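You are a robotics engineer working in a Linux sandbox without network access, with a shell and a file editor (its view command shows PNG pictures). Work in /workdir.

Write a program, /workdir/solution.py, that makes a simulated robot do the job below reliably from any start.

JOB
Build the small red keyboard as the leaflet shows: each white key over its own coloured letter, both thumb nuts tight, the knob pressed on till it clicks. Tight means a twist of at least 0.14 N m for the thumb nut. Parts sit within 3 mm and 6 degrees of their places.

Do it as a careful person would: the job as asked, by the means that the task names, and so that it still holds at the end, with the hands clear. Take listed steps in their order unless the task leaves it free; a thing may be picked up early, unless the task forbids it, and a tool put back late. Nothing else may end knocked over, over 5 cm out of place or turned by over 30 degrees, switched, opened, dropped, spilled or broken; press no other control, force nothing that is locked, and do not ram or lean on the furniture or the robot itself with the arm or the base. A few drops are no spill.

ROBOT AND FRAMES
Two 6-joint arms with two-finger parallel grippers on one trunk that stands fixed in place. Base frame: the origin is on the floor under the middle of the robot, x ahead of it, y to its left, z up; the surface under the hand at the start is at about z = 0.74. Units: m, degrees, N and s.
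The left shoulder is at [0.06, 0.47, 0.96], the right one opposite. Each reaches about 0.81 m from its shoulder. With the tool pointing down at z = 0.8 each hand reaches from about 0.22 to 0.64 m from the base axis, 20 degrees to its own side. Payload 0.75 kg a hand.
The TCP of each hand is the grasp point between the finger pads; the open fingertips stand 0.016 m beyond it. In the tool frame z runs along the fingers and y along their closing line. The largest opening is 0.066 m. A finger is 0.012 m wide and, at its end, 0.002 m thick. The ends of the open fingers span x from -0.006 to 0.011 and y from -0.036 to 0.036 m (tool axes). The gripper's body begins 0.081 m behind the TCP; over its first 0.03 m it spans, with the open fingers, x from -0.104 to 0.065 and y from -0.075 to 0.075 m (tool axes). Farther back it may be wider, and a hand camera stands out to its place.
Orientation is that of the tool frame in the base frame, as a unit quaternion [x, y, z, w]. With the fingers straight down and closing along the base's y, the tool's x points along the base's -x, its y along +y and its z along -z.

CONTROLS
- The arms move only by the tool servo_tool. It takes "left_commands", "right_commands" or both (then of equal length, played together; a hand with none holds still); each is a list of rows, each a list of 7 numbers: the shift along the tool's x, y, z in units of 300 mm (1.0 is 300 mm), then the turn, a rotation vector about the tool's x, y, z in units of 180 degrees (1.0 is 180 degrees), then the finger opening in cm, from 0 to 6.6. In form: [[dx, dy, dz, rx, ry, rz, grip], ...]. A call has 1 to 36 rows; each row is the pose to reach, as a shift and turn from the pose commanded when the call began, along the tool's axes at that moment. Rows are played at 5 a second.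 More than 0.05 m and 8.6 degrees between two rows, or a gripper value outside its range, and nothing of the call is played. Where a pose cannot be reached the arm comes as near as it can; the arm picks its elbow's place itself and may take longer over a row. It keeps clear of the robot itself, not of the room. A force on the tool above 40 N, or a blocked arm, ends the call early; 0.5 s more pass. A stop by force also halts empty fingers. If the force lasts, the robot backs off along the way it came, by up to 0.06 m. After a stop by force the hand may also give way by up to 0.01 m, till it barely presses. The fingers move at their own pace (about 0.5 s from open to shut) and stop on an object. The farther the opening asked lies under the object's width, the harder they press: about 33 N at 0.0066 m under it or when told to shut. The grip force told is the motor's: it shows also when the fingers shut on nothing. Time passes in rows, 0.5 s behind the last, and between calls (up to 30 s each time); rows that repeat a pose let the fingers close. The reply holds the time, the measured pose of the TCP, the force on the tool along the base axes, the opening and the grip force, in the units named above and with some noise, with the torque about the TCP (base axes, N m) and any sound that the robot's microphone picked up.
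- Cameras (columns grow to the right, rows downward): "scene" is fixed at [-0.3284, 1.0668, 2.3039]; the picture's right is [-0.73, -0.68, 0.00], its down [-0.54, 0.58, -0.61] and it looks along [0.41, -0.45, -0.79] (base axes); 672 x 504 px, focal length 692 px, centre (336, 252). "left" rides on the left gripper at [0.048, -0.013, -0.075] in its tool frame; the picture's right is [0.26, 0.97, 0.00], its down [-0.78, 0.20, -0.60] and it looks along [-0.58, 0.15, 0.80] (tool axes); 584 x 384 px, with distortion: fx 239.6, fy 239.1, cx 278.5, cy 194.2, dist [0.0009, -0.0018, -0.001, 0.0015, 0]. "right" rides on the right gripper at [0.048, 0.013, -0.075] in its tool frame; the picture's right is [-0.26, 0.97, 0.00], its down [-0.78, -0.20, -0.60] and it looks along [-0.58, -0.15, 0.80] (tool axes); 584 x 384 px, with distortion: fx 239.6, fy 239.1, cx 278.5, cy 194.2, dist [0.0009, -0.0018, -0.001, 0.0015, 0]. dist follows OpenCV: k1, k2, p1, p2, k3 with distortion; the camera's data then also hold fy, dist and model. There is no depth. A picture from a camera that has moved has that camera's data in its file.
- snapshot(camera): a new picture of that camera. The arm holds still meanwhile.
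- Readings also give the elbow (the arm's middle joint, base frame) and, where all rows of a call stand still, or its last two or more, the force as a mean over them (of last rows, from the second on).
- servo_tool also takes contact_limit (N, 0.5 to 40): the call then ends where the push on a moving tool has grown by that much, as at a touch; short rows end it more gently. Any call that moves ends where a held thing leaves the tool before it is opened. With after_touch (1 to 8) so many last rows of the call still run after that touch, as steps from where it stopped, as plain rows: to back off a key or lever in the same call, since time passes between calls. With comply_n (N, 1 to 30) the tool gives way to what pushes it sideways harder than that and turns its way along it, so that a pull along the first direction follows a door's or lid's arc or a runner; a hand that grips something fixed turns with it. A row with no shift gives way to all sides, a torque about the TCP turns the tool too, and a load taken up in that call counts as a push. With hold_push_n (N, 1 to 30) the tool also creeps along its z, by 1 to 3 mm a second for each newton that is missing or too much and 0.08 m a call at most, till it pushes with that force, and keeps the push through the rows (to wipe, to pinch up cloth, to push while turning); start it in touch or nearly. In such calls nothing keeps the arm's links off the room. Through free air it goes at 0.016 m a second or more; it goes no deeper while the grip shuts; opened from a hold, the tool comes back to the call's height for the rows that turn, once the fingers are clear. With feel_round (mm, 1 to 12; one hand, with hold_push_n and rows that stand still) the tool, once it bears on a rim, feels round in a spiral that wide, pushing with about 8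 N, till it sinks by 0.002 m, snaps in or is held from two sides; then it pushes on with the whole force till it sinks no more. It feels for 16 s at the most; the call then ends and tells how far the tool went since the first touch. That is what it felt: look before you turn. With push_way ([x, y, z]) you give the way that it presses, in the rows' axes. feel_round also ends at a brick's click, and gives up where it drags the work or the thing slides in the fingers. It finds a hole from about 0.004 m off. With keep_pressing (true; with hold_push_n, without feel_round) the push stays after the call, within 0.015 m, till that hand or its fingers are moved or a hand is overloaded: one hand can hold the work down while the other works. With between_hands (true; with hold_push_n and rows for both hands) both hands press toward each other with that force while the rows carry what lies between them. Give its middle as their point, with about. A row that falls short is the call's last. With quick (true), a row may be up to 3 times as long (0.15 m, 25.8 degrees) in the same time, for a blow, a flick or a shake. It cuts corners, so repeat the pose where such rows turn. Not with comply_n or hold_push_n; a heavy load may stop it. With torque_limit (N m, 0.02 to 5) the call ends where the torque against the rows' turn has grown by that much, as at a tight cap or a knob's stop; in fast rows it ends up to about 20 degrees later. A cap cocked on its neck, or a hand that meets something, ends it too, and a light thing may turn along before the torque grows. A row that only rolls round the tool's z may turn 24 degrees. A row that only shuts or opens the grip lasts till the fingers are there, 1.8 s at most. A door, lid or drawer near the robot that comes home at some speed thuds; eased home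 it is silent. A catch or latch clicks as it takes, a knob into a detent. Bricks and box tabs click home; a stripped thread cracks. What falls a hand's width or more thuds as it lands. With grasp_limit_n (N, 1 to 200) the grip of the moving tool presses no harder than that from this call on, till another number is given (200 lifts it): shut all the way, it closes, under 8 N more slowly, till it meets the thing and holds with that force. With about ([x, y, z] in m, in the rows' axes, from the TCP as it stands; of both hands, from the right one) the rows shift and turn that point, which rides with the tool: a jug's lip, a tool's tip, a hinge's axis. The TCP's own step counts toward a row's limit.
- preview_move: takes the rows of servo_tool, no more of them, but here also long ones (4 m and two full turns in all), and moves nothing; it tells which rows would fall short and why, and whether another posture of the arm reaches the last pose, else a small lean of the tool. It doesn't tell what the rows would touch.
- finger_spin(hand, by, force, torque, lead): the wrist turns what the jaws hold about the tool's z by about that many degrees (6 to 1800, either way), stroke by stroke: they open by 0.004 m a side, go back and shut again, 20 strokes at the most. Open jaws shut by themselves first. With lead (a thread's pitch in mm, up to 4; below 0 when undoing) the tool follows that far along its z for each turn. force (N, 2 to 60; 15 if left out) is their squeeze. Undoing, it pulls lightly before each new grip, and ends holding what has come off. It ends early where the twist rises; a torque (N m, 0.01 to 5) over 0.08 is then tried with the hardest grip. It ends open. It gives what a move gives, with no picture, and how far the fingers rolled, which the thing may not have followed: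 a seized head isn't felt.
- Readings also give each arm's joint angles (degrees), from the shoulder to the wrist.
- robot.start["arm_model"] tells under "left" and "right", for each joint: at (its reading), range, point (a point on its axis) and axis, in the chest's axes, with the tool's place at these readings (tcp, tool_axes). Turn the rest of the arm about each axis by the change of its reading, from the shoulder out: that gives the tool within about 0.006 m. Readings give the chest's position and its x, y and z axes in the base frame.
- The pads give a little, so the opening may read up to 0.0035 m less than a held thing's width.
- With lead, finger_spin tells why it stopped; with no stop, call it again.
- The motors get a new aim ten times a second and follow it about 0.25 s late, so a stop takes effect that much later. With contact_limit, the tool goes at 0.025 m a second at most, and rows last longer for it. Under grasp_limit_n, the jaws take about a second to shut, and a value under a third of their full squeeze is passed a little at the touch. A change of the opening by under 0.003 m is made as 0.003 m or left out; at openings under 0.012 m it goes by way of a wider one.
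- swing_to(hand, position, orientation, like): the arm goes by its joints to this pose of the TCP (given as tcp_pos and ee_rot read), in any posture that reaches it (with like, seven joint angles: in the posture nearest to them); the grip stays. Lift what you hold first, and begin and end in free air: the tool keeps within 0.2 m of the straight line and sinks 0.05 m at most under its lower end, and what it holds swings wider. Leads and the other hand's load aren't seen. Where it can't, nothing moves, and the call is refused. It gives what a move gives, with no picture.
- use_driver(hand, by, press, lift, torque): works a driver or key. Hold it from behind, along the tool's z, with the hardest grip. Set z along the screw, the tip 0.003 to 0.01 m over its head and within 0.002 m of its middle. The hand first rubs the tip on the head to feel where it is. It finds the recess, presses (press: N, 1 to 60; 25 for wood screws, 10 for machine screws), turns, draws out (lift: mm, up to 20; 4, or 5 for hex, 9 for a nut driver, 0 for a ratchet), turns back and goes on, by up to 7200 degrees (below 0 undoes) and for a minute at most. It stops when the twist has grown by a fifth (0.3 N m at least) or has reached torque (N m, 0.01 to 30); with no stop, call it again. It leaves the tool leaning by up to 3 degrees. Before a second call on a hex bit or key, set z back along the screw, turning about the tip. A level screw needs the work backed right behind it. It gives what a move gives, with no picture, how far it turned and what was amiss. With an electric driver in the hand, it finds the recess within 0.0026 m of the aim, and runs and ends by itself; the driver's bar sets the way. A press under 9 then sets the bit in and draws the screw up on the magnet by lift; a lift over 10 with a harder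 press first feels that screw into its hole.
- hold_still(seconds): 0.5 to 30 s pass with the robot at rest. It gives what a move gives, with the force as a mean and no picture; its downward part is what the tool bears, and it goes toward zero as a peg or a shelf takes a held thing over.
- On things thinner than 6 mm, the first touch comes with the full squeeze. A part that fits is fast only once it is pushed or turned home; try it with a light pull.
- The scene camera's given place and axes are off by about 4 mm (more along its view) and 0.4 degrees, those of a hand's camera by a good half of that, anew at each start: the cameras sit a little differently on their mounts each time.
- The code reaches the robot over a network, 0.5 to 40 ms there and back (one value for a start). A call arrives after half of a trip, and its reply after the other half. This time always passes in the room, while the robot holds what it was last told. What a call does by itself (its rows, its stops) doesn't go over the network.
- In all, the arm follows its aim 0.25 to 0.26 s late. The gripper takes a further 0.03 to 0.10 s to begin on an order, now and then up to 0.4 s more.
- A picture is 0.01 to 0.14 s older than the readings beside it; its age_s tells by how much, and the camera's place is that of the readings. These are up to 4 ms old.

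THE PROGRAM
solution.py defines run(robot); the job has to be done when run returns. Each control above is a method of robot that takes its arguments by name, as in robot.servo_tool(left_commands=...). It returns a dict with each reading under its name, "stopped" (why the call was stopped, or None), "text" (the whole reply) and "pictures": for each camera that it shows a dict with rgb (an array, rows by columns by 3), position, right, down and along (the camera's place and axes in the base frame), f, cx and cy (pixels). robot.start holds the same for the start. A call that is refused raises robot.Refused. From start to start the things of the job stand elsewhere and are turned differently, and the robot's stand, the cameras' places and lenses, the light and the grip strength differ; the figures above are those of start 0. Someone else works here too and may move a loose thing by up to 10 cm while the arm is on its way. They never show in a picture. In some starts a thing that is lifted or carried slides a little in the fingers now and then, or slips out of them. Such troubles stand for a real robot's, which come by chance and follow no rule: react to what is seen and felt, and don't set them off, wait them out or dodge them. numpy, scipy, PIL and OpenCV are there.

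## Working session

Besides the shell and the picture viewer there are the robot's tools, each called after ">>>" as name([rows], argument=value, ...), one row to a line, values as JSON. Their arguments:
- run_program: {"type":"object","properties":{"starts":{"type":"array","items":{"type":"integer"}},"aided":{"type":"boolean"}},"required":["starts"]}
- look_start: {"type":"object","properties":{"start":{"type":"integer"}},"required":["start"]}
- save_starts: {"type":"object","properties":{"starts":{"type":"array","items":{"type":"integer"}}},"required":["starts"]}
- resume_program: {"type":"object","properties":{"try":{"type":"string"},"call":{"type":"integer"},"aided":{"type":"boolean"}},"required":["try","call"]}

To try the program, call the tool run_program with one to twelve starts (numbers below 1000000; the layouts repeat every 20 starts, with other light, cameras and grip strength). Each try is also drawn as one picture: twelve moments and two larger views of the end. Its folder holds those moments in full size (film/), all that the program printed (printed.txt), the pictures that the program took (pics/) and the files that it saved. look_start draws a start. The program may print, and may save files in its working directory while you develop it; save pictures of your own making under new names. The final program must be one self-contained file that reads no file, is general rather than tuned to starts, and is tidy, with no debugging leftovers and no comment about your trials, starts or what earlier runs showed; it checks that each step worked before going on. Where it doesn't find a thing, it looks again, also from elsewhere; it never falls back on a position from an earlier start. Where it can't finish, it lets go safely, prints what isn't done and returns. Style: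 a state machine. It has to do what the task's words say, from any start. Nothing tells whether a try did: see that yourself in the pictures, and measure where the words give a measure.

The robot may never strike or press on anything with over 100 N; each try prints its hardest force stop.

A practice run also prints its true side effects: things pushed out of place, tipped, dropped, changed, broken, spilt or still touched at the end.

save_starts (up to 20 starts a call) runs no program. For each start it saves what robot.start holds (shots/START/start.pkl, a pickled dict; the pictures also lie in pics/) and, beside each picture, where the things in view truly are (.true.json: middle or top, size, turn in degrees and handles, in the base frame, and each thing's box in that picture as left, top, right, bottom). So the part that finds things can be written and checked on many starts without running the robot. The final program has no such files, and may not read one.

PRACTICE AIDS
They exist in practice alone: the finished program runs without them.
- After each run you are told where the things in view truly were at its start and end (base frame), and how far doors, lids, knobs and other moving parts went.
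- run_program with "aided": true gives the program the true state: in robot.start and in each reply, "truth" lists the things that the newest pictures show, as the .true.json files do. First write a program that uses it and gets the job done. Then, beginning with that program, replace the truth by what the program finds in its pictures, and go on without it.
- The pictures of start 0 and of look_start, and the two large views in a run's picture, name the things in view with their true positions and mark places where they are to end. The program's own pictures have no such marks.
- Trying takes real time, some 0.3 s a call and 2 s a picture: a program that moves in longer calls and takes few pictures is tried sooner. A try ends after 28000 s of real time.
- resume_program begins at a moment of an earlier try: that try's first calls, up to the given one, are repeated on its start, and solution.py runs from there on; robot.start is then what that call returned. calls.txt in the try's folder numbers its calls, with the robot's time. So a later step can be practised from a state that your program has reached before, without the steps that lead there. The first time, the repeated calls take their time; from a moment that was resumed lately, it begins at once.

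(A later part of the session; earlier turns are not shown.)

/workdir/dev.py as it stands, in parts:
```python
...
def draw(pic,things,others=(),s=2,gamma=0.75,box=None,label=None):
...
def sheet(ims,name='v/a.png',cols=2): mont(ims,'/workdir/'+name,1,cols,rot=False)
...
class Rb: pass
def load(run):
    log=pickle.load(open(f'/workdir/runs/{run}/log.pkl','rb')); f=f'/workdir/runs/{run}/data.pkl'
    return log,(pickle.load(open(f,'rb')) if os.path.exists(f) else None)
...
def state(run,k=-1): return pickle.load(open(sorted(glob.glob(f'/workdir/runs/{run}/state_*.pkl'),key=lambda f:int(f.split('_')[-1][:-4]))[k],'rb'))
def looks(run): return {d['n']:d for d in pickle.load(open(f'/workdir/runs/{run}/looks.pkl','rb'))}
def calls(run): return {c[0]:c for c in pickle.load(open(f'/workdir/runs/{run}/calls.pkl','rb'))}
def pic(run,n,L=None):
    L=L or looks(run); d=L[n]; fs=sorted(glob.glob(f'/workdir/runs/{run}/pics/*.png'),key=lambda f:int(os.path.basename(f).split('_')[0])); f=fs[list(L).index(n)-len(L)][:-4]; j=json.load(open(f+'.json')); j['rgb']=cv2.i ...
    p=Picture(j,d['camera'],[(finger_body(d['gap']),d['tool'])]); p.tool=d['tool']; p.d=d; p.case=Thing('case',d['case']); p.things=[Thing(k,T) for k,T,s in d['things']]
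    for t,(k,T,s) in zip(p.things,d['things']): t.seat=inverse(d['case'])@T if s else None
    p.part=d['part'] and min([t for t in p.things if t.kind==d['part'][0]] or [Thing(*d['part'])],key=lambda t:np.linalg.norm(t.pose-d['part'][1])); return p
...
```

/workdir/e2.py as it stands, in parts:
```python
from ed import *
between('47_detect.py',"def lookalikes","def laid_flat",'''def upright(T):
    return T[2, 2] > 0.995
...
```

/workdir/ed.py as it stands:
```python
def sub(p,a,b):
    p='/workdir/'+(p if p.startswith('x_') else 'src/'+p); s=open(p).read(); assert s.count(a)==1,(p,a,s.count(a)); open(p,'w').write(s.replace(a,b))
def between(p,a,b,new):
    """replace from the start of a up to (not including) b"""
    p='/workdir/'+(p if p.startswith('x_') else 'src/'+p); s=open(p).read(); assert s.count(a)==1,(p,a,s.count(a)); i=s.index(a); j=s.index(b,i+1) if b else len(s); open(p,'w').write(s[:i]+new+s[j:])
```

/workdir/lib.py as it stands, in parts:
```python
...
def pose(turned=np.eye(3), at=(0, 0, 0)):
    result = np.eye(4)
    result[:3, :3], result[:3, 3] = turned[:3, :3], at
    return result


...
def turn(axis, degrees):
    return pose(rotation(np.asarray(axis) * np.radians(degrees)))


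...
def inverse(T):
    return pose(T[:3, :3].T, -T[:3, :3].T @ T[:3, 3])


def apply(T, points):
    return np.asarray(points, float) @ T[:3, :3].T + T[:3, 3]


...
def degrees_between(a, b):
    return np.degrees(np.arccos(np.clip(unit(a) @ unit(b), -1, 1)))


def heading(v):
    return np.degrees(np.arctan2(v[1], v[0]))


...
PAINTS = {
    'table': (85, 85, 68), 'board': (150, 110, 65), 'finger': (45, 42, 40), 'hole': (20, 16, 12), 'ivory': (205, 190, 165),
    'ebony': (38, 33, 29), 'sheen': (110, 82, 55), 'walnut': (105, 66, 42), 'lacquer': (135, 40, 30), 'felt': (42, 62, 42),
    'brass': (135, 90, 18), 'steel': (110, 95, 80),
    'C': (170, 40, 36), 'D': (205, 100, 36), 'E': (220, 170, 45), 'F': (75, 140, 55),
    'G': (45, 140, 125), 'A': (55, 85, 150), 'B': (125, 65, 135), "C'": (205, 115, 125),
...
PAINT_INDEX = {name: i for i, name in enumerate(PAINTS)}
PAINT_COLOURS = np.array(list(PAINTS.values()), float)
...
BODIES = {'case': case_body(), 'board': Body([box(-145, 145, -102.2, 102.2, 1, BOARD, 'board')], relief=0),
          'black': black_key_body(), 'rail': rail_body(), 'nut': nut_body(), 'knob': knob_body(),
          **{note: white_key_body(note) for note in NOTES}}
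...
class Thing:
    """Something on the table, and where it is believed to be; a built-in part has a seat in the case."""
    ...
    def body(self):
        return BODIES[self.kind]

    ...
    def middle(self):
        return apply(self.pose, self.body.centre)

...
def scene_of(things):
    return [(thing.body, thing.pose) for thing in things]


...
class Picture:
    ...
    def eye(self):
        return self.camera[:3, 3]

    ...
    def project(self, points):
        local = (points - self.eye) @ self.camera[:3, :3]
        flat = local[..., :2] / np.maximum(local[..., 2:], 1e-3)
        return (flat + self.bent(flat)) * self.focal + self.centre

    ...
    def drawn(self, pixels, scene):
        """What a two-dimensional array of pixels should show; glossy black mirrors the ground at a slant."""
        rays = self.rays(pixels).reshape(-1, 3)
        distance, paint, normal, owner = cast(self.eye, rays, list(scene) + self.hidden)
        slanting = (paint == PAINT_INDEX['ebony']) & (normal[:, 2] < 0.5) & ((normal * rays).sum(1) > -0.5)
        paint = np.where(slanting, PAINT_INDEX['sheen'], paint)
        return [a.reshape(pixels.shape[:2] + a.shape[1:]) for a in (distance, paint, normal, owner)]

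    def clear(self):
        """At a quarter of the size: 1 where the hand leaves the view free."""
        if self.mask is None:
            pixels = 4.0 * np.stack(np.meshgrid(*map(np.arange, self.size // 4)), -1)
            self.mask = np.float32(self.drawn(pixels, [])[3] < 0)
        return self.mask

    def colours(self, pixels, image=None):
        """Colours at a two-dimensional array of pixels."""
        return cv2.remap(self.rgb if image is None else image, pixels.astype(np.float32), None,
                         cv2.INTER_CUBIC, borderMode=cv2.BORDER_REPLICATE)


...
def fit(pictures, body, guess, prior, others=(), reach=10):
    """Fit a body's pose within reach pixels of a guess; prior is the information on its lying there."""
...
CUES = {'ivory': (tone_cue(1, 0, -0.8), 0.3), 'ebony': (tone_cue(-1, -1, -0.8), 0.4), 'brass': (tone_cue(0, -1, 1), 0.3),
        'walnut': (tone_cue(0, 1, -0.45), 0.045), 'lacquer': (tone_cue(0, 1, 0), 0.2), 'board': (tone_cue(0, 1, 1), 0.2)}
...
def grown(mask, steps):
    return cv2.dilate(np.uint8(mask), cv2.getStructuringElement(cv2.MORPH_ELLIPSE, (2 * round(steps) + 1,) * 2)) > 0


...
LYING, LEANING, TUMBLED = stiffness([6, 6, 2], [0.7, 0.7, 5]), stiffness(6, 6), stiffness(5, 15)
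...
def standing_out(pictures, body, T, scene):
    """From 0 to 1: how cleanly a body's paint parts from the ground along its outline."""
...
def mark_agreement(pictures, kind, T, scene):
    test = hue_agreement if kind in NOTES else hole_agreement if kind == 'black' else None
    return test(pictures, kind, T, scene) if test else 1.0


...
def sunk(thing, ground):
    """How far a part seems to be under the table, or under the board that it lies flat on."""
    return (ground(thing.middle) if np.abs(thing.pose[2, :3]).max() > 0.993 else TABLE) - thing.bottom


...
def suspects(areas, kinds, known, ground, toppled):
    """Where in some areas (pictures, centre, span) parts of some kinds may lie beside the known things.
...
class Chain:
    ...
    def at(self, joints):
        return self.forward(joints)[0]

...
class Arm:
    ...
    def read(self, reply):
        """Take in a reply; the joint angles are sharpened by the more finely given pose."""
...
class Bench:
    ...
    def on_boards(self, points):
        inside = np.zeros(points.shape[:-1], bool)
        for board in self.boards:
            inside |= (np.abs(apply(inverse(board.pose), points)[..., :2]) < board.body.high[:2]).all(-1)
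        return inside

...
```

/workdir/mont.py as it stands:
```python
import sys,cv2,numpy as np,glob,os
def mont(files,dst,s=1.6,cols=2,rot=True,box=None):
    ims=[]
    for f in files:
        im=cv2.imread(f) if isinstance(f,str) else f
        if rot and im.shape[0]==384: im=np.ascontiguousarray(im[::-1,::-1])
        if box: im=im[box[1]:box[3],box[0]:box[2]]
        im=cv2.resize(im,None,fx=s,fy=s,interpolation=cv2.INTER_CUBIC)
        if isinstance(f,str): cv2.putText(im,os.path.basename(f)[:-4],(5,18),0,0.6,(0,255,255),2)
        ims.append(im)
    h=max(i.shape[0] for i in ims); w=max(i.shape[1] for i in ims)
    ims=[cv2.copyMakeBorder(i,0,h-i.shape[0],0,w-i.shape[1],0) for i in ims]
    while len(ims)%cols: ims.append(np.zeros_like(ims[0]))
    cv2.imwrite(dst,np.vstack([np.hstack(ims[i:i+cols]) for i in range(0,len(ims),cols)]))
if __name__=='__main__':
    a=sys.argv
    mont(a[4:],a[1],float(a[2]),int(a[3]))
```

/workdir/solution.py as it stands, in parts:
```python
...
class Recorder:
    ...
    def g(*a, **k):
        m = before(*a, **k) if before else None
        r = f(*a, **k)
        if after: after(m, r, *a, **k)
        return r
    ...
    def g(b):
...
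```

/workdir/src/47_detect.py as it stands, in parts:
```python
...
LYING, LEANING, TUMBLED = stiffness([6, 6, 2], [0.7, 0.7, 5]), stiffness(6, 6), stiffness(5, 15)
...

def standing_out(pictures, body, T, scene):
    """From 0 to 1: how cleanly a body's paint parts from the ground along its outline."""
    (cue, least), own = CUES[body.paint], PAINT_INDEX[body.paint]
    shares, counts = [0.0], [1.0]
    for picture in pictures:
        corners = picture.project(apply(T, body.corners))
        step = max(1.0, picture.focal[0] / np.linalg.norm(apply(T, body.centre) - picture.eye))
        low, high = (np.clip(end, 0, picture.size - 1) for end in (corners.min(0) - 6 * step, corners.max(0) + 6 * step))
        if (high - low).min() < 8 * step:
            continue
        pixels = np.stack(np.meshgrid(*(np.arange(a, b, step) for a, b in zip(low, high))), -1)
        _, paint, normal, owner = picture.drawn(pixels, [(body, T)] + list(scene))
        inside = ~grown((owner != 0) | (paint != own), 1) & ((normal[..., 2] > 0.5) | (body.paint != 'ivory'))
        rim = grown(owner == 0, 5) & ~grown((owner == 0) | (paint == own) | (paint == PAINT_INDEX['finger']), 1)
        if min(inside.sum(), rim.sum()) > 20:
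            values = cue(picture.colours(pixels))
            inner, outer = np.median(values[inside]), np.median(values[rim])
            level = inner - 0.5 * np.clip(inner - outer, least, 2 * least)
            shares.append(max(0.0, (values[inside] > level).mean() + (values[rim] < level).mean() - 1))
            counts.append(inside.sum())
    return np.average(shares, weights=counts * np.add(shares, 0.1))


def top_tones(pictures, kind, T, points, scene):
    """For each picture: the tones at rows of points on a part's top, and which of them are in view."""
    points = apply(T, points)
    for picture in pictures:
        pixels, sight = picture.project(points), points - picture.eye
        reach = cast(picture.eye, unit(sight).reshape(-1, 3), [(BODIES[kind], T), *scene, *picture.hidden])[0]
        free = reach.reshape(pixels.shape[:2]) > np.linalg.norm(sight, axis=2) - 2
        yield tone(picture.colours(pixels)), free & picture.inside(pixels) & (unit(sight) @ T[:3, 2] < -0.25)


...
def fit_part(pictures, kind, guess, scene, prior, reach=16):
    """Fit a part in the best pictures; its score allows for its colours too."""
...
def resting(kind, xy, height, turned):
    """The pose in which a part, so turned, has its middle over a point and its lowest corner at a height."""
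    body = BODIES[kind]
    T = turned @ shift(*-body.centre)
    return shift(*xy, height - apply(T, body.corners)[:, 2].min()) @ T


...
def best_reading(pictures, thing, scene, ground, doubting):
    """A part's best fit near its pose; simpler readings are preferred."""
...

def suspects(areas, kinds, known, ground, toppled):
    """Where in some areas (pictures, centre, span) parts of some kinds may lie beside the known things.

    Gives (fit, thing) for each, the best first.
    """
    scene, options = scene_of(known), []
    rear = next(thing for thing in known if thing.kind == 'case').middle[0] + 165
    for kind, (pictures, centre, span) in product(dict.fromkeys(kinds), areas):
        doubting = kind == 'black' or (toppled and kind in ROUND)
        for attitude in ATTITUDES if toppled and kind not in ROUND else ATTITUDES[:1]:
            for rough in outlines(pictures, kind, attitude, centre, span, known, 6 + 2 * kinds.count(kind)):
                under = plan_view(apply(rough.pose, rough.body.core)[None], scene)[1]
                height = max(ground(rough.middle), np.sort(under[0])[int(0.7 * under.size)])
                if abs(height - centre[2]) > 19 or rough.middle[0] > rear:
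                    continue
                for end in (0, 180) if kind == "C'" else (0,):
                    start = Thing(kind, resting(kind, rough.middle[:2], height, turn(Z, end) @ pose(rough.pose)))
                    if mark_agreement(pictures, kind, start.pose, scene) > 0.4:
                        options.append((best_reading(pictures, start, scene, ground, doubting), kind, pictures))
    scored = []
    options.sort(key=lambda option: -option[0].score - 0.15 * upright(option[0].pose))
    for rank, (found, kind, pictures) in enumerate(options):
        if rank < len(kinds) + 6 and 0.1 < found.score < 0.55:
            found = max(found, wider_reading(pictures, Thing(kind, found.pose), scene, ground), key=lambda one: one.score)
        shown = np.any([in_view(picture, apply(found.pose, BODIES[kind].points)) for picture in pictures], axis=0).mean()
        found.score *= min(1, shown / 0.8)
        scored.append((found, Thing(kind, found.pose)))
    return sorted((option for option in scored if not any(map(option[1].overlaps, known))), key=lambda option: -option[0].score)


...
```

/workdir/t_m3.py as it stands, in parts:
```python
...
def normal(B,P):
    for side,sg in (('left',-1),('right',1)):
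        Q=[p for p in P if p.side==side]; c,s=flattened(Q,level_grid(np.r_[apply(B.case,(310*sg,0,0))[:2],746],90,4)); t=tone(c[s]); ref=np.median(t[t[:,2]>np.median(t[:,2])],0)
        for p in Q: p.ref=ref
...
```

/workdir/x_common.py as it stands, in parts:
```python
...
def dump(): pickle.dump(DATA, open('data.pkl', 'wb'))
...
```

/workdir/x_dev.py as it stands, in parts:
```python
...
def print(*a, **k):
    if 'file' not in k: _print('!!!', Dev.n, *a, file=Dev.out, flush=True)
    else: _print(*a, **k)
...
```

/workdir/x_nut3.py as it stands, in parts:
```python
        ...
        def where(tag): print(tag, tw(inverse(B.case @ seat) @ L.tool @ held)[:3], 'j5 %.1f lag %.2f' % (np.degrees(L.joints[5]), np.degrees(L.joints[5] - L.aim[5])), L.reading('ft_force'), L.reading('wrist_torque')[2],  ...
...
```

View /workdir/v/a.png

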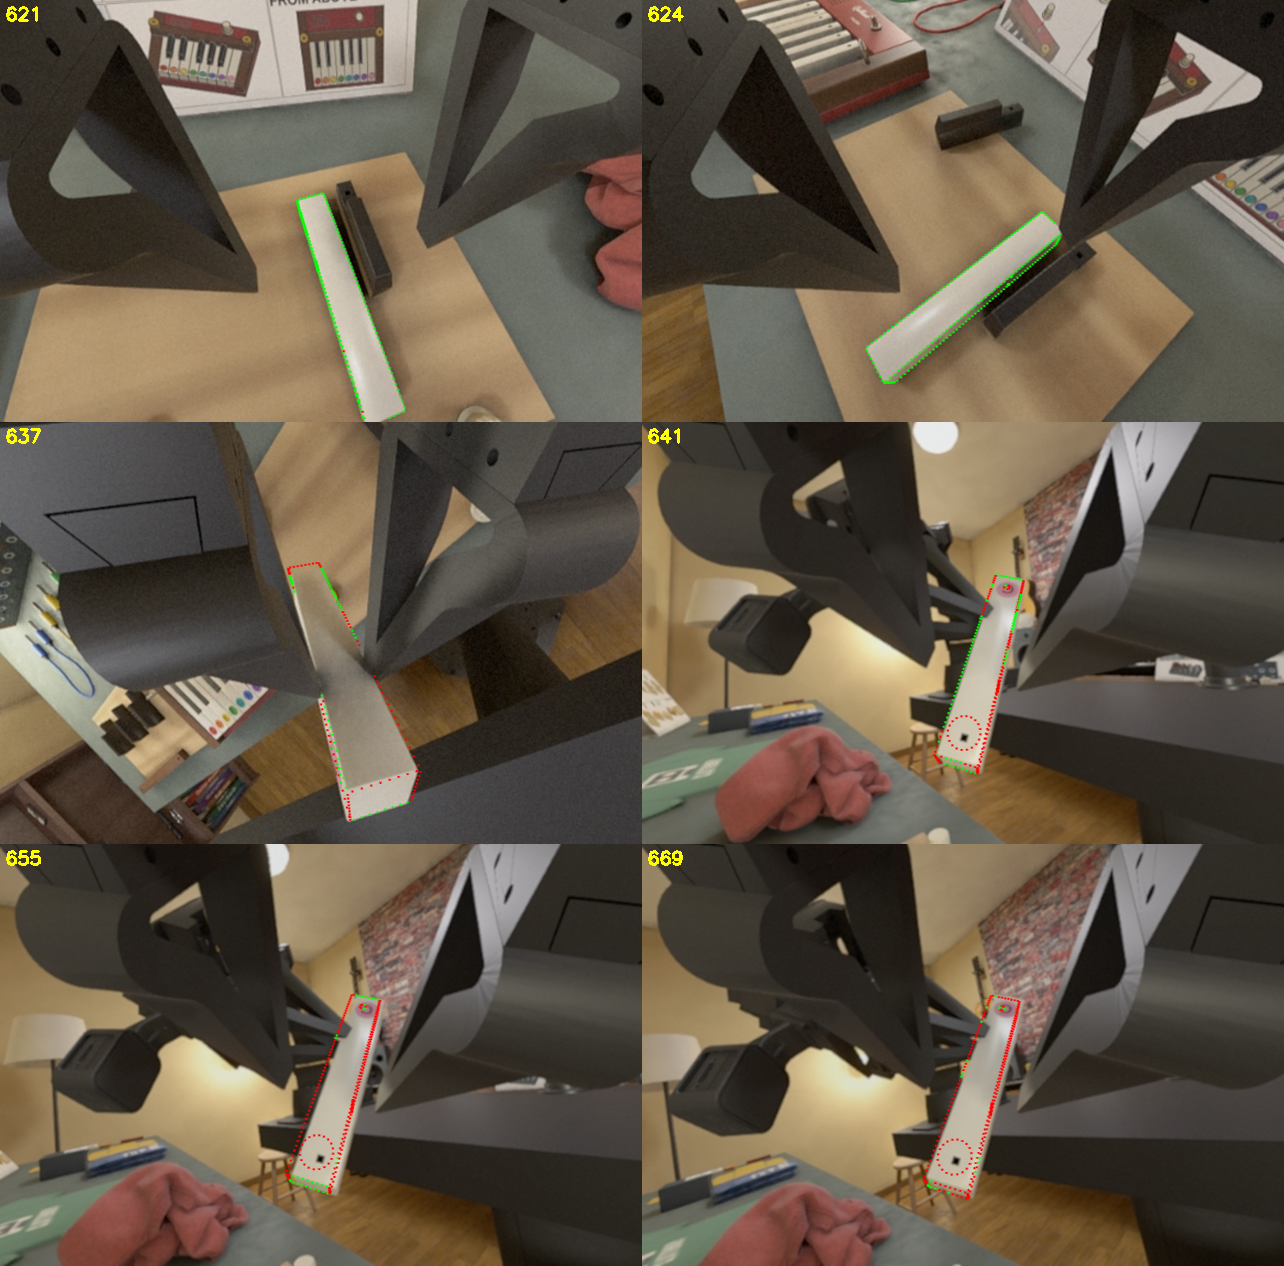

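```bash
cd /workdir; export OMP_NUM_THREADS=1 OPENBLAS_NUM_THREADS=1; cat > t_e.py <<'E'
from dev import *
import re
out=[]
for run in sorted(glob.glob('runs/03[1234]*')):
    if not os.path.exists(run+'/looks.pkl'): continue
    run=run[5:]; lines=open(f'runs/{run}/dev.txt').read().split('\n'); L=None
    for i,l in enumerate(lines):
        m=re.match(r'\s+examined black (\S+) \[(.*)\] tilt (\d+)',l)
        if not m: continue
        seen=[re.match(r'\s+\[(\d+)\] seen black (\S+) \[([^\]]*)\]',x) for x in lines[i-2:i]]
        if not all(seen): continue
        if L is None: L=looks(run); C=calls(run); B=state(run)[0].bench
        ns=[int(s.group(1)) for s in seen]; at=np.array(seen[0].group(3).split(),float); got=np.array(m.group(2).split(),float)
        tr=[t for n in ns for t in C[n][4]['truth'] if 'black' in t['name'] or 'sharp' in t['name']]
        if not out: print(C[ns[0]][4]['truth'])
        tr=[t for t in tr if np.linalg.norm(np.array(t['centre'][:2])*1000-at[:2])<45]
        tr=min(tr,key=lambda t:np.linalg.norm(np.array(t['centre'])*1000-got),default=None)
        out.append(dict(run=run,ns=ns,at=at,got=got,score=float(m.group(1)),tilt=int(m.group(3)),true=tr,state=L[ns[0]]['state'],boards=B.boards))
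pickle.dump(out,open('cache/blacks.pkl','wb')); print(len(out))
import collections; print(collections.Counter(o['run'] for o in out))
E
python t_e.py | cut -c1-1500
```

```text
[{'name': 'small keyboard case', 'centre': [0.418, 0.274, 0.77], 'size': [0.24, 0.195, 0.06], 'yaw': -93.0, 'tilt': 0, 'foot_top_z': [0.74, 0.799]}, {'name': 'piano key', 'centre': [0.402, 0.357, 0.766], 'size': [0.022, 0.135, 0.02], 'yaw': -93.0, 'tilt': 0, 'foot_top_z': [0.756, 0.776]}, {'name': 'piano key', 'centre': [0.401, 0.334, 0.766], 'size': [0.022, 0.135, 0.02], 'yaw': -93.0, 'tilt': 0, 'foot_top_z': [0.756, 0.776]}, {'name': 'piano key', 'centre': [0.4, 0.31, 0.766], 'size': [0.022, 0.135, 0.02], 'yaw': -94.0, 'tilt': 0, 'foot_top_z': [0.756, 0.776]}, {'name': 'piano key', 'centre': [0.398, 0.287, 0.766], 'size': [0.022, 0.135, 0.02], 'yaw': -93.0, 'tilt': 0, 'foot_top_z': [0.756, 0.776]}, {'name': 'piano key', 'centre': [0.397, 0.263, 0.766], 'size': [0.022, 0.135, 0.02], 'yaw': -93.0, 'tilt': 0, 'foot_top_z': [0.756, 0.776]}, {'name': 'piano key', 'centre': [0.396, 0.24, 0.766], 'size': [0.022, 0.135, 0.02], 'yaw': -93.0, 'tilt': 0, 'foot_top_z': [0.756, 0.776]}, {'name': 'piano key', 'centre': [0.395, 0.216, 0.766], 'size': [0.022, 0.135, 0.02], 'yaw': -93.0, 'tilt': 0, 'foot_top_z': [0.756, 0.776]}, {'name': 'wide piano key', 'centre': [0.394, 0.193, 0.766], 'size': [0.022, 0.135, 0.02], 'yaw': -93.0, 'tilt': 0, 'foot_top_z': [0.756, 0.776]}, {'name': 'piano key', 'centre': [0.427, 0.347, 0.772], 'size': [0.012, 0.085, 0.032], 'yaw': -92.0, 'tilt': 0, 'foot_top_z': [0.756, 0.787]}, {'name': 'piano key', 'centre': [0.426, 0.318, 0.772], 'size': [0.012, 0.085, 0.
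146
Counter({'034_start196': 38, '034_start162': 35, '034_start160': 20, '034_start199': 20, '034_start198': 19, '034_start161': 4, '034_start164': 2, '034_start183': 2, '034_start191': 2, '034_start194': 2, '034_start185': 1, '034_start195': 1})
```

```bash
cd /workdir; export OMP_NUM_THREADS=1 OPENBLAS_NUM_THREADS=1; sed -i "s/if 'black' in t\['name'\] or 'sharp' in t\['name'\]\]/if abs(max(t['size'])-0.085)<0.008]/; /if not out: print/d" t_e.py; python t_e.py >/dev/null; python - <<'E'
from dev import *
D=pickle.load(open('cache/blacks.pkl','rb'))
for i,o in enumerate(D):
    t=o['true']
    print(i,o['run'][-3:],o['ns'][0],o['state'][:3],'%.2f'%o['score'],o['got'].round().astype(int).tolist(),o['tilt'],'|',t and ((np.array(t['centre'])*1000-o['got']).round().astype(int).tolist(),t['tilt'])) if t or o['score']>0.39 else None
E
```

```text
0 160 759 sea 0.44 [372, -86, 752] 89 | ([-1, -1, 0], 90)
4 160 784 ins 0.44 [372, -86, 753] 89 | ([-1, -1, -1], 90)
5 160 816 sea 0.37 [365, -80, 752] 89 | ([0, 0, 0], 90)
9 160 902 sea 0.02 [413, 301, 799] 3 | ([13, 17, -27], 0)
10 160 909 sea 0.39 [366, -80, 752] 89 | ([0, 0, 0], 90)
13 160 938 sea 0.37 [366, -80, 751] 89 | ([-1, 0, 1], 90)
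17 160 1027 sea 0.74 [418, 222, 776] 10 | ([4, 28, -4], 0)
18 160 1061 ins 0.73 [418, 222, 779] 6 | ([4, 28, -7], 0)
20 161 723 sea 0.58 [416, 626, 750] 89 | ([1, 0, 2], 90)
21 161 729 ins 0.57 [416, 625, 750] 89 | ([1, 1, 2], 90)
22 161 758 sea 0.57 [426, 617, 750] 90 | ([2, 1, 2], 90)
23 161 764 ins 0.56 [425, 617, 750] 90 | ([2, 1, 2], 90)
24 162 646 sea 0.58 [495, 587, 751] 91 | ([4, 1, 1], 90)
25 162 653 ins 0.60 [495, 587, 752] 91 | ([4, 1, 0], 90)
26 162 864 sea 0.40 [434, 173, 785] 168 | None
27 162 870 sea 0.35 [463, 61, 752] 90 | ([5, 2, 0], 90)
30 162 950 sea 0.36 [463, 61, 751] 86 | ([5, 2, 1], 90)
33 162 968 sea 0.36 [464, 61, 751] 84 | ([4, 2, 1], 90)
36 162 1048 sea 0.21 [429, 324, 786] 176 | ([9, -24, -14], 0)
37 162 1054 sea 0.05 [424, 252, 798] 2 | ([16, 19, -26], 0)
39 162 1066 sea 0.23 [336, 50, 749] 90 | ([3, 10, 1], 91)
40 162 1073 sea 0.09 [405, 354, 791] 90 | ([33, -54, -19], 0)
41 162 1079 sea 0.73 [438, 200, 781] 6 | ([5, 29, -9], 0)
43 162 1114 sea 0.02 [427, 252, 794] 2 | ([13, 19, -22], 0)
44 162 1120 sea 0.39 [453, 201, 794] 179 | ([-10, 28, -22], 0)
45 162 1126 sea 0.56 [443, 175, 764] 174 | None
48 162 1144 sea 0.51 [432, 289, 804] 166 | ([8, -18, -32], 0)
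49 162 1150 sea 0.38 [453, 201, 793] 179 | ([-10, 28, -21], 0)
50 162 1156 ins 0.53 [432, 296, 803] 170 | ([6, 4, -31], 0)
51 162 1173 ins 0.47 [438, 296, 799] 177 | ([0, 4, -27], 0)
52 162 1189 ins 0.48 [444, 296, 800] 177 | ([-6, 4, -28], 0)
53 162 1205 ins 0.47 [438, 296, 798] 178 | ([0, 4, -26], 0)
54 162 1221 ins 0.49 [432, 296, 796] 178 | ([6, 4, -24], 0)
55 162 1237 ins 0.52 [432, 295, 799] 178 | ([6, 5, -27], 0)
56 162 1252 ins 0.53 [428, 295, 798] 170 | ([10, 5, -26], 0)
57 162 1272 ins 0.50 [437, 296, 798] 178 | ([1, 4, -26], 0)
58 162 1291 ins 0.48 [432, 296, 796] 178 | ([6, 4, -24], 0)
59 164 702 sea 0.57 [484, -56, 752] 90 | ([0, -3, 0], 90)
60 164 709 ins 0.60 [484, -56, 752] 90 | ([0, -3, 0], 90)
61 183 801 sea 0.62 [391, -135, 754] 91 | ([0, -5, -2], 90)
62 183 808 ins 0.57 [391, -134, 754] 90 | ([0, -6, -2], 90)
63 185 500 sea 0.62 [458, 325, 749] 91 | ([3, -7, 3], 90)
64 191 733 sea 0.59 [464, -88, 753] 90 | ([0, 6, -1], 90)
65 191 739 ins 0.59 [464, -88, 754] 90 | ([0, 6, -2], 90)
66 194 573 sea 0.59 [420, 712, 751] 89 | ([6, -6, 1], 90)
67 194 580 ins 0.57 [420, 712, 751] 89 | ([6, -6, 1], 90)
68 195 660 ins 0.55 [447, 56, 761] 1 | ([2, -2, 1], 0)
69 196 797 sea 0.53 [469, 587, 751] 89 | ([3, -3, 1], 90)
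70 196 804 ins 0.54 [469, 587, 751] 89 | ([3, -3, 1], 90)
71 196 881 sea 0.21 [458, -78, 774] 179 | ([14, -7, -12], 0)
73 196 894 sea 0.27 [368, 26, 770] 180 | ([13, 4, -12], 63)
75 196 993 ins 0.34 [373, 28, 754] 90 | ([4, -2, -2], 90)
76 196 1010 sea 0.55 [376, -7, 772] 17 | ([2, -2, -1], 21)
79 196 1029 sea 0.41 [373, 28, 753] 85 | ([4, -2, -1], 90)
80 196 1036 ins 0.39 [373, 28, 754] 89 | ([4, -2, -2], 90)
81 196 1106 sea 0.46 [432, 235, 802] 3 | None
83 196 1118 sea 0.28 [452, 415, 790] 180 | ([-21, -57, -18], 0)
85 196 1130 ins 0.48 [428, 236, 790] 5 | None
86 196 1145 ins 0.69 [434, 237, 772] 7 | None
87 196 1160 sea 0.47 [438, 240, 793] 3 | ([-4, 48, -21], 0)
88 196 1166 sea 0.39 [438, 263, 782] 177 | ([-2, 25, -10], 0)
89 196 1172 sea 0.55 [430, 260, 791] 18 | None
90 196 1178 ins 0.45 [432, 262, 792] 8 | ([4, 26, -20], 0)
91 196 1193 ins 0.57 [432, 239, 782] 1 | ([2, 49, -10], 0)
93 196 1278 sea 0.45 [425, 235, 798] 2 | None
96 196 1298 ins 0.66 [432, 237, 778] 8 | None
97 196 1314 sea 0.24 [408, 337, 801] 90 | ([24, -8, -29], 0)
99 196 1326 ins 0.35 [374, 28, 753] 87 | ([4, -2, -1], 90)
103 196 1419 sea 0.01 [422, 314, 791] 2 | ([10, 15, -19], 0)
104 196 1464 ins 0.49 [425, 263, 791] 10 | ([10, 25, -19], 0)
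105 196 1506 ins 0.46 [431, 262, 798] 10 | ([4, 26, -26], 0)
106 196 1521 ins 0.57 [433, 239, 785] 1 | ([2, 49, -13], 0)
107 198 545 sea 0.60 [471, 473, 753] 91 | ([5, -3, -1], 90)
108 198 551 ins 0.59 [471, 473, 753] 92 | ([5, -3, -1], 90)
109 198 666 sea 0.74 [466, 189, 774] 7 | None
110 198 735 sea 0.61 [477, 523, 753] 92 | ([6, -3, -1], 90)
111 198 741 ins 0.60 [478, 523, 753] 92 | ([5, -3, -1], 90)
112 198 843 sea 0.64 [467, 400, 753] 91 | ([4, -3, -1], 90)
113 198 849 ins 0.64 [467, 400, 753] 91 | ([4, -3, -1], 90)
114 198 1003 sea 0.71 [456, -214, 750] 90 | ([-1, -2, 2], 90)
115 198 1010 ins 0.70 [455, -213, 750] 90 | ([0, -3, 2], 90)
116 198 1058 ins 0.59 [370, -9, 762] 0 | ([2, -2, 0], 0)
117 198 1092 sea 0.25 [353, -15, 752] 91 | ([2, -1, 0], 100)
120 198 1173 sea 0.65 [471, 254, 816] 10 | ([1, 4, -44], 0)
121 198 1179 ins 0.56 [474, 256, 812] 4 | ([-2, 2, -40], 0)
122 198 1197 ins 0.66 [468, 256, 813] 7 | ([4, 2, -41], 0)
123 198 1296 ins 0.63 [468, 257, 808] 6 | ([4, 1, -36], 0)
124 198 1328 ins 0.67 [465, 257, 809] 10 | ([7, 1, -37], 0)
125 198 1343 ins 0.66 [466, 257, 808] 11 | ([6, 1, -36], 0)
126 199 557 sea 0.65 [448, 81, 751] 89 | ([-2, 1, 1], 90)
127 199 564 ins 0.63 [448, 81, 751] 89 | ([-2, 1, 1], 90)
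128 199 597 sea 0.63 [453, 36, 751] 90 | ([-3, 0, 1], 90)
129 199 604 ins 0.63 [453, 37, 751] 89 | ([-3, 0, 1], 90)
130 199 732 sea 0.38 [327, 10, 747] 90 | ([-2, 2, 14], 46)
132 199 829 sea 0.62 [415, 225, 765] 172 | ([0, 30, 7], 0)
134 199 903 sea 0.68 [412, 227, 784] 6 | ([2, 28, -12], 0)
135 199 959 sea 0.10 [403, 305, 799] 177 | ([14, 18, -27], 0)
138 199 979 sea 0.56 [412, 224, 774] 171 | ([3, 31, -2], 0)
139 199 985 ins 0.62 [414, 226, 761] 180 | ([1, 28, 11], 0)
141 199 1060 sea 0.58 [412, 250, 820] 6 | ([3, 4, -48], 0)
142 199 1090 ins 0.58 [410, 250, 822] 6 | ([6, 5, -50], 0)
143 199 1106 ins 0.52 [415, 249, 819] 7 | ([0, 6, -47], 0)
144 199 1121 ins 0.56 [412, 249, 820] 7 | ([3, 6, -48], 0)
145 199 1137 ins 0.58 [415, 249, 819] 7 | ([0, 6, -47], 0)
```

```bash
cd /workdir; export OMP_NUM_THREADS=1 OPENBLAS_NUM_THREADS=1; cat > t_f.py <<'E'
from dev import *
D=pickle.load(open('cache/blacks.pkl','rb'))
_L={}
def case(i):
    o=D[i]; L=_L.get(o['run']) or _L.setdefault(o['run'],looks(o['run'])); P=[pic(o['run'],n,L) for n in o['ns']]
    B=Rb(); B.boards=o['boards']; B.on_boards=lambda p:Bench.on_boards(B,p); ground=lambda p:Bench.ground(B,p)
    known=[t for t in P[0].things if not(o['state']=='inspect' and t is P[0].part)]+[P[0].case]
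    return o,P,known,ground
def crop(p,T,sc,label):
    m=apply(T,BODIES['black'].centre); px=p.size-p.project(m); x,y=max(0,px[0]-80),max(0,px[1]-70)
    im=draw(p,[(BODIES['black'],T)],sc,s=2,box=(x,y,x+160,y+140),label=label); out=np.zeros((280,320,3),'u1'); out[:im.shape[0],:im.shape[1]]=im[:280,:320]; return out
if __name__=='__main__':
    ims=[]
    for i in map(int,sys.argv[1:]):
        o,P,known,ground=case(i); sc=scene_of(known)
        op=suspects([(P,np.r_[o['got'][:2],ground(o['got'])],30)],['black'],known,ground,True)
        f,t=op[0]; g=fit(P,t.body,t.pose,LYING,sc,5)
        print(i,'%.2f'%f.score,t.middle,'t%.0f'%degrees_between(t.pose[:3,2],Z),'edges %.2f'%g.score,'out',[round(standing_out([p],t.body,t.pose,sc),2) for p in P],'mark %.2f'%mark_agreement(P,'black',t.pose,sc))
        ims+=[crop(p,t.pose,sc,i) for p in P]
    sheet(ims,cols=4)
E
python t_f.py 5 27 75 117 130 73 69 20
```

```text
5 0.37 [365.26 -79.77 751.96] t89 edges 0.80 out [np.float64(0.57), np.float64(0.53)] mark 0.85
27 0.35 [463.25  61.11 751.57] t90 edges 0.76 out [np.float64(0.57), np.float64(0.52)] mark 0.85
75 0.34 [373.4   27.84 754.09] t90 edges 0.66 out [np.float64(0.54), np.float64(0.67)] mark 0.85
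117 0.31 [351.23 -10.73 751.05] t91 edges 0.63 out [np.float64(0.7), np.float64(0.22)] mark 0.85
130 0.41 [323.4   10.43 762.29] t7 edges 0.61 out [np.float64(0.82), np.float64(0.22)] mark 1.00
73 0.27 [371.49  23.34 770.95] t180 edges 0.57 out [np.float64(0.7), np.float64(0.31)] mark 0.85
69 0.53 [468.56 586.69 750.55] t89 edges 0.78 out [np.float64(0.82), np.float64(0.77)] mark 0.85
20 0.58 [415.81 625.8  749.81] t89 edges 0.84 out [np.float64(0.82), np.float64(0.8)] mark 0.85
```

View /workdir/v/a.png

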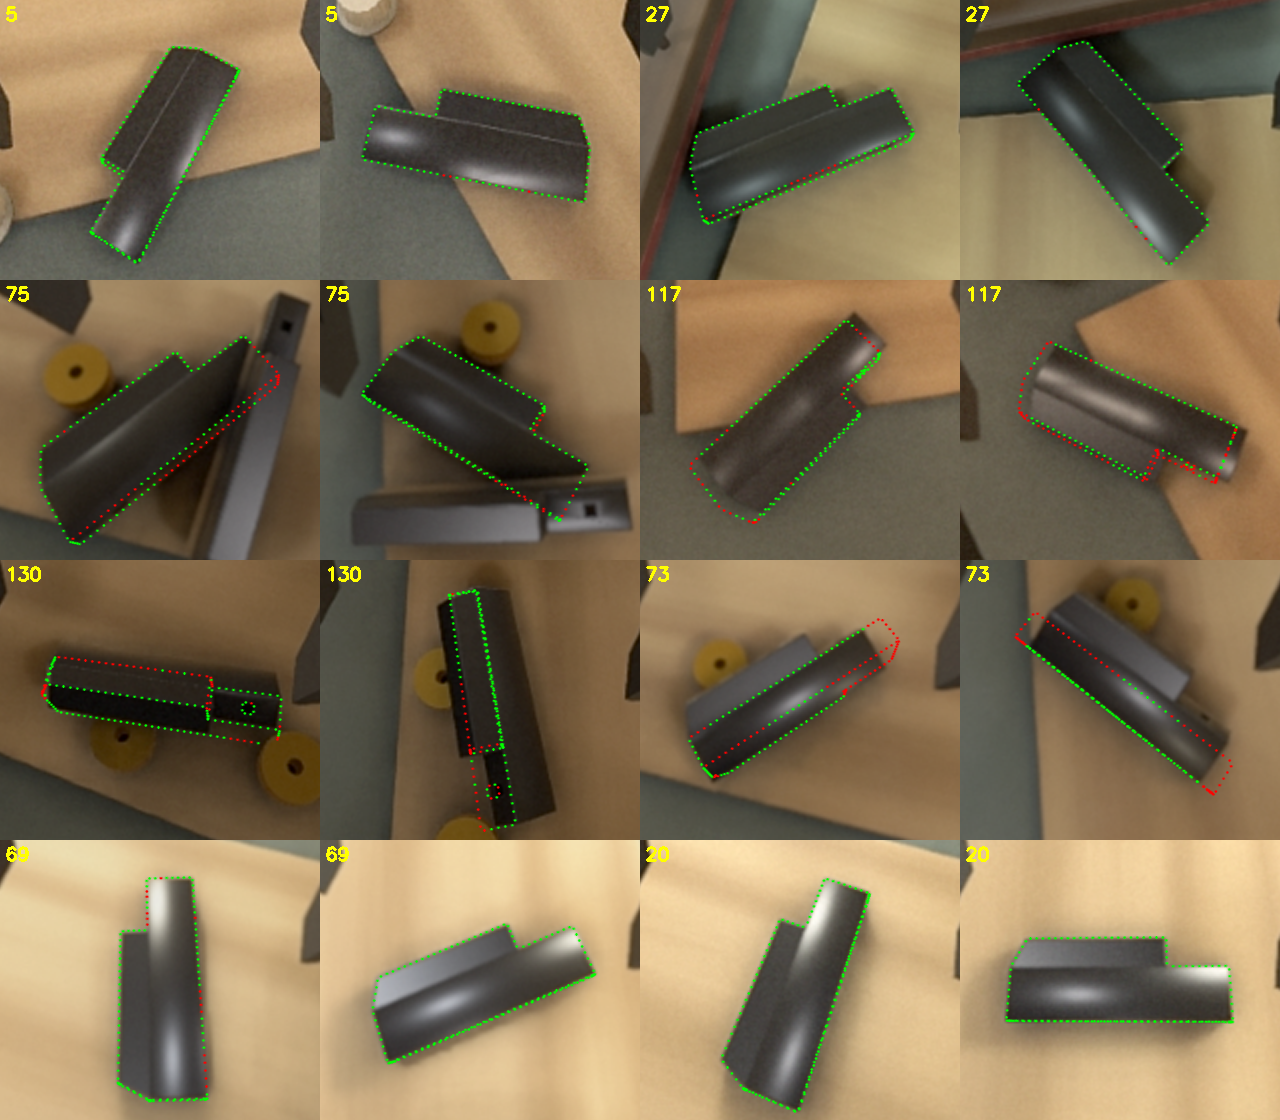

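```bash
cd /workdir; export OMP_NUM_THREADS=1 OPENBLAS_NUM_THREADS=1; python - <<'E'
from ed import *
between('47_detect.py','def standing_out(','def top_tones(','''def standing_out(pictures, body, T, scene):
    """From 0 to 1: how cleanly a body's paint parts from the ground along its outline, unless known things explain it."""
    (cue, least), own = CUES[body.paint], PAINT_INDEX[body.paint]
    shades = cue(np.where(np.arange(len(PAINTS))[:, None] == PAINT_INDEX['sheen'], PAINTS['ebony'], PAINT_COLOURS))
    shares, counts = [0.0], [1.0]
    for picture in pictures:
        corners = picture.project(apply(T, body.corners))
        step = max(1.0, picture.focal[0] / np.linalg.norm(apply(T, body.centre) - picture.eye))
        low, high = (np.clip(end, 0, picture.size - 1) for end in (corners.min(0) - 6 * step, corners.max(0) + 6 * step))
        if (high - low).min() < 8 * step:
            continue
        pixels = np.stack(np.meshgrid(*(np.arange(a, b, step) for a, b in zip(low, high))), -1)
        (distance, paint, normal, _), (depth, behind, _, _) = picture.drawn(pixels, [(body, T)]), picture.drawn(pixels, scene)
        shown = distance < depth
        inside = ~grown(~shown | (paint != own), 1) & ((normal[..., 2] > 0.5) | (body.paint != 'ivory'))
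        rim = grown(shown, 5) & ~grown(shown | (behind == own) | (behind == PAINT_INDEX['finger']), 1)
        if min(inside.sum(), rim.sum()) > 20:
            values = cue(picture.colours(pixels))
            inner, outer = np.median(values[inside]), np.median(values[rim])
            level = inner - 0.5 * np.clip(inner - outer, least, 2 * least)
            unexplained = np.mean((behind[inside] == 0) | (shades[behind[inside]] < shades[own] - least))
            parted = max(0.0, (values[inside] > level).mean() + (values[rim] < level).mean() - 1)
            shares.append(parted * min(1, unexplained / 0.6))
            counts.append(inside.sum())
    return np.average(shares, weights=counts * np.add(shares, 0.1))


''')
sub('47_detect.py','def suspects(','''def tumbled_reading(pictures, thing, scene, ground):
    """A long part's best fit along its axis: either way round, sloping, and rolled to any angle."""
    along, fits = heading(thing.pose[:3, 1]) - 90, []
    for end, slope, roll in product((0, 180), (-8, 8), range(0, 360, 30)):
        T = resting(thing.kind, thing.middle[:2], ground(thing.middle), turn(Z, along + end) @ turn(X, slope) @ turn(Y, roll))
        fits.append(fit_part(pictures, thing.kind, T, scene, TUMBLED))
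    fits.sort(key=lambda found: -found.score)
    return max((best_reading(pictures, Thing(thing.kind, found.pose), scene, ground, False) for found in fits[:5]),
               key=lambda found: found.score)


def suspects(''')
E
cat > t_g.py <<'E'
from t_f import *
ims=[]
for i in map(int,sys.argv[1:]):
    o,P,known,ground=case(i); sc=scene_of(known); t0=time.time()
    op=suspects([(P,np.r_[o['got'][:2],ground(o['got'])],30)],['black'],known,ground,True); t1=time.time()
    f,t=op[0]; f2=tumbled_reading(P,t,sc,ground); t=Thing('black',f2.pose); g=fit(P,t.body,t.pose,LYING,sc,5); tr=o['true']
    print(i,'%.2f -> %.2f'%(f.score,f2.score),t.middle,'t%.0f'%degrees_between(t.pose[:3,2],Z),'edges %.2f'%g.score,'out',[float(round(standing_out([p],t.body,t.pose,sc),2)) for p in P],'mark %.2f'%mark_agreement(P,'black',t.pose,sc),tr and (np.array(tr['centre'])*1000-t.middle,tr['tilt']),'%.0f+%.0f s'%(t1-t0,time.time()-t1))
    ims+=[crop(p,t.pose,sc,i) for p in P]
sheet(ims,cols=4)
E
python t_g.py 5 27 75 117 130 73 76 39
```

```text
5 0.37 -> 0.37 [365.36 -79.74 751.56] t89 edges 0.80 out [0.57, 0.53] mark 0.85 (array([-0.36, -0.26,  0.44]), 90) 14+6 s
27 0.35 -> 0.35 [463.26  61.12 751.53] t90 edges 0.76 out [0.57, 0.52] mark 0.85 (array([4.74, 1.88, 0.47]), 90) 9+7 s
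75 0.34 -> 0.34 [373.41  27.89 753.99] t90 edges 0.66 out [0.54, 0.67] mark 0.85 (array([ 3.59, -1.89, -1.99]), 90) 13+7 s
117 0.31 -> 0.26 [357.01 -11.78 749.37] t166 edges 0.61 out [0.55, 0.72] mark 0.85 (array([-2.01, -4.22,  2.63]), 100) 13+7 s
130 0.41 -> 0.71 [327.89  10.86 759.52] t45 edges 0.81 out [0.74, 0.97] mark 1.00 (array([-2.89,  1.14,  1.48]), 46) 11+4 s
73 0.27 -> 0.65 [377.31  32.36 760.02] t66 edges 0.78 out [0.9, 0.76] mark 1.00 (array([ 3.69, -2.36, -1.02]), 63) 14+5 s
76 0.55 -> 0.55 [375.62  -6.76 772.47] t18 edges 0.72 out [0.69, 0.8] mark 1.00 (array([ 2.38, -2.24, -1.47]), 21) 12+6 s
39 0.24 -> 0.24 [334.14  59.18 749.79] t89 edges 0.77 out [0.44, 0.25] mark 0.85 (array([4.86, 0.82, 0.21]), 91) 8+6 s
```

View /workdir/v/a.png

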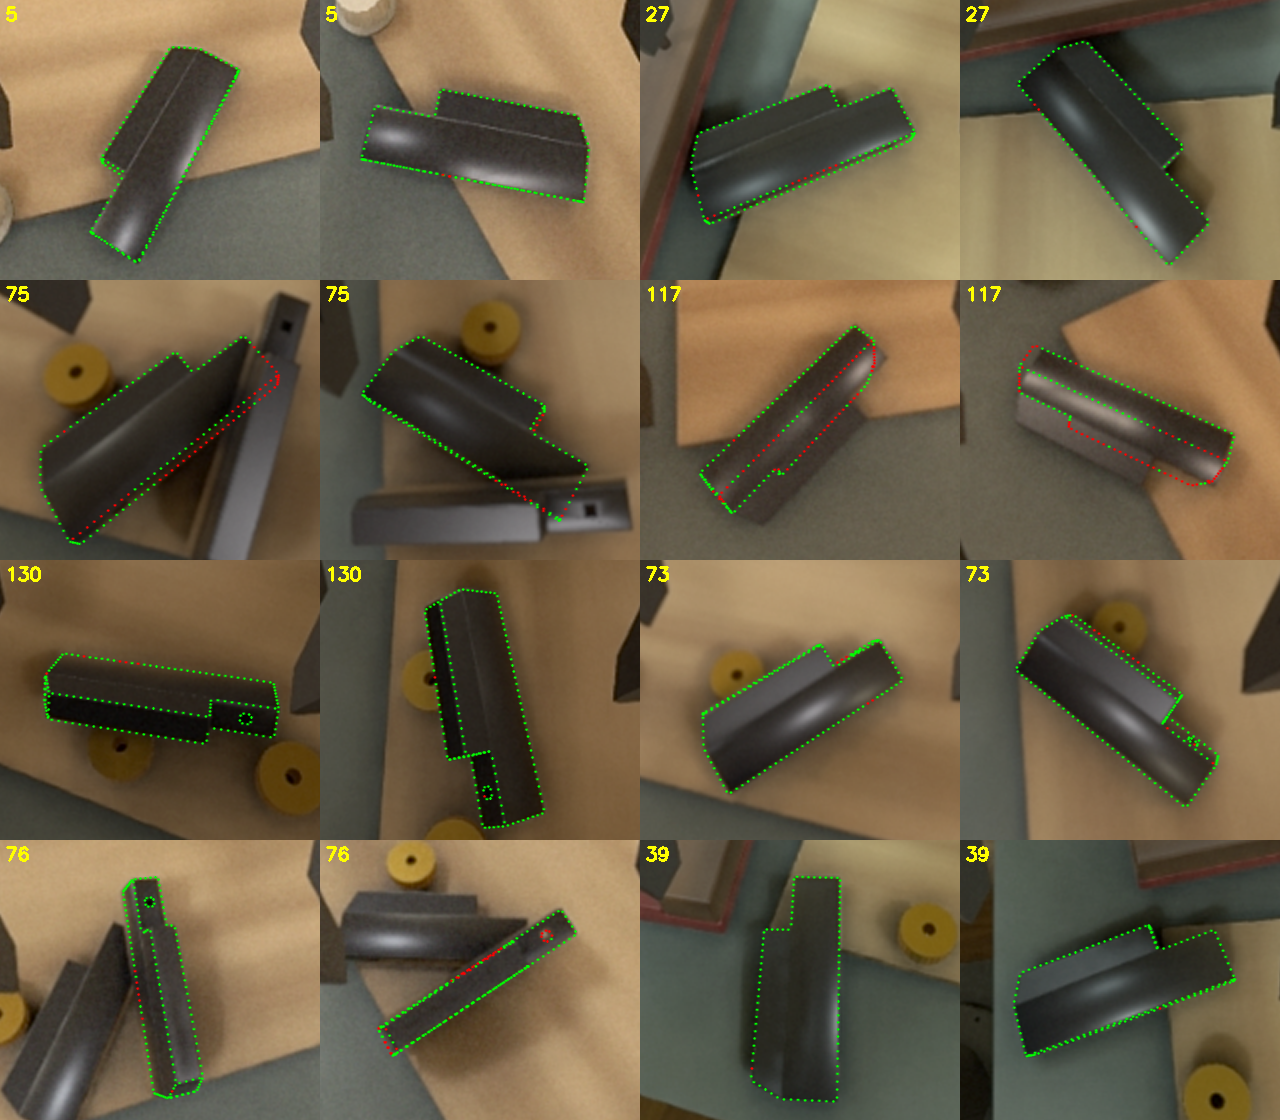

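```bash
cd /workdir; export OMP_NUM_THREADS=1 OPENBLAS_NUM_THREADS=1; cat > t_h.py <<'E'
from t_f import *
import lib
rec=[]
def parts(pictures, body, T, scene):
    (cue, least), own = CUES[body.paint], PAINT_INDEX[body.paint]
    shades = cue(np.where(np.arange(len(PAINTS))[:, None] == PAINT_INDEX['sheen'], PAINTS['ebony'], PAINT_COLOURS)); out=[]
    for picture in pictures:
        corners = picture.project(apply(T, body.corners))
        step = max(1.0, picture.focal[0] / np.linalg.norm(apply(T, body.centre) - picture.eye))
        low, high = (np.clip(end, 0, picture.size - 1) for end in (corners.min(0) - 6 * step, corners.max(0) + 6 * step))
        if (high - low).min() < 8 * step: continue
        pixels = np.stack(np.meshgrid(*(np.arange(a, b, step) for a, b in zip(low, high))), -1)
        (distance, paint, normal, _), (depth, behind, _, _) = picture.drawn(pixels, [(body, T)]), picture.drawn(pixels, scene)
        shown = distance < depth
        inside = ~grown(~shown | (paint != own), 1)
        rim = grown(shown, 5) & ~grown(shown | (behind == own) | (behind == PAINT_INDEX['finger']), 1)
        if min(inside.sum(), rim.sum()) > 20:
            out.append(dict(rgb=picture.colours(pixels).astype('f2'),inside=inside,rim=rim,new=np.mean((behind[inside] == 0) | (shades[behind[inside]] < shades[own] - least))))
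    return out
_fit=lib.fit
def fit2(pictures,body,guess,prior,others=(),reach=10):
    f=_fit(pictures,body,guess,prior,others,reach); rec.append((f.score,f.extent,f.pose)); return f
lib.fit=fit2
def on_case(o,P): return (np.abs(apply(inverse(P[0].case.pose),o['got'])[:2])<[125,100]).all()
res={}; kb=0; last=None
for i in range(int(sys.argv[1]),len(D),2):
    o=D[i]
    if any(o['run']==D[j]['run'] and np.linalg.norm(o['got']-D[j]['got'])<8 for j in range(i)): continue
    o,P,known,ground=case(i); sc=scene_of(known); rec.clear()
    known=[k for k in known if k.seat is not None or k.kind!='black' or np.linalg.norm(k.middle-o['got'])>12]; sc=scene_of(known)
    t=Thing('black',resting('black',o['got'][:2],0,np.eye(4)))
    op=suspects([(P,np.r_[o['got'][:2],max(ground(o['got']),o['got'][2]-15)],20)],['black'],known,ground,True)
    if op: tumbled_reading(P,op[0][1],sc,ground)
    keep=[]
    for e,x,T in sorted(rec,key=lambda r:-r[0]):
        th=Thing('black',T)
        if len(keep)<25 and not any(np.abs(T-k['T'])[:3,:3].max()<0.1 and np.abs(T-k['T'])[:3,3].max()<3 for k in keep) and sunk(th,ground)<10:
            keep.append(dict(T=T,edges=e,extent=x,parts=parts(P,th.body,T,sc),mark=mark_agreement(P,'black',T,sc),sunk=sunk(th,ground),overlap=any(map(th.overlaps,known))))
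    res[i]=dict(keep=keep,on_case=on_case(o,P))
pickle.dump(res,open('cache/bl%s.pkl'%sys.argv[1],'wb'))
E
python -c "import dev"; time (timeout 570 python t_h.py 0 & timeout 570 python t_h.py 1; wait); ls -la cache/bl?.pkl
```

```text
real	9m30.065s
user	18m36.069s
sys	0m1.731s
ls: cannot access 'cache/bl?.pkl': No such file or directory
```

```bash
cd /workdir; export OMP_NUM_THREADS=1 OPENBLAS_NUM_THREADS=1; python - <<'E'
s=open('t_h.py').read()
s=s.replace("    res[i]=dict(keep=keep,on_case=on_case(o,P))\npickle","    res[i]=dict(keep=keep,on_case=on_case(o,P)); print(i,flush=True)\n    pickle")
s=s.replace("for i in range(int(sys.argv[1]),len(D),2):","U=[i for i,o in enumerate(D) if not any(o['run']==D[j]['run'] and np.linalg.norm(o['got']-D[j]['got'])<14 for j in range(i))]; U.sort(key=lambda i:-D[i]['score']); print(len(U))\nfor i in U[int(sys.argv[1])::2]:")
open('t_h.py','w').write(s)
E
(nohup python t_h.py 0 > cache/h0.txt 2>&1 &) ; (nohup python t_h.py 1 > cache/h1.txt 2>&1 &); sleep 560; cat cache/h0.txt cache/h1.txt | tr '\n' ' '
```

```text
81 17 41 86 120 112 61 132 107 66 20 141 45 76 48 0 44 118 119 27 74 75 38 83 92 78 82 133 7 71 16 131 11 81 109 114 134 126 128 63 110 64 116 24 59 68 69 81 26 88 130 137 72 19 15 31 73 12 117 97 39 36 101 
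```

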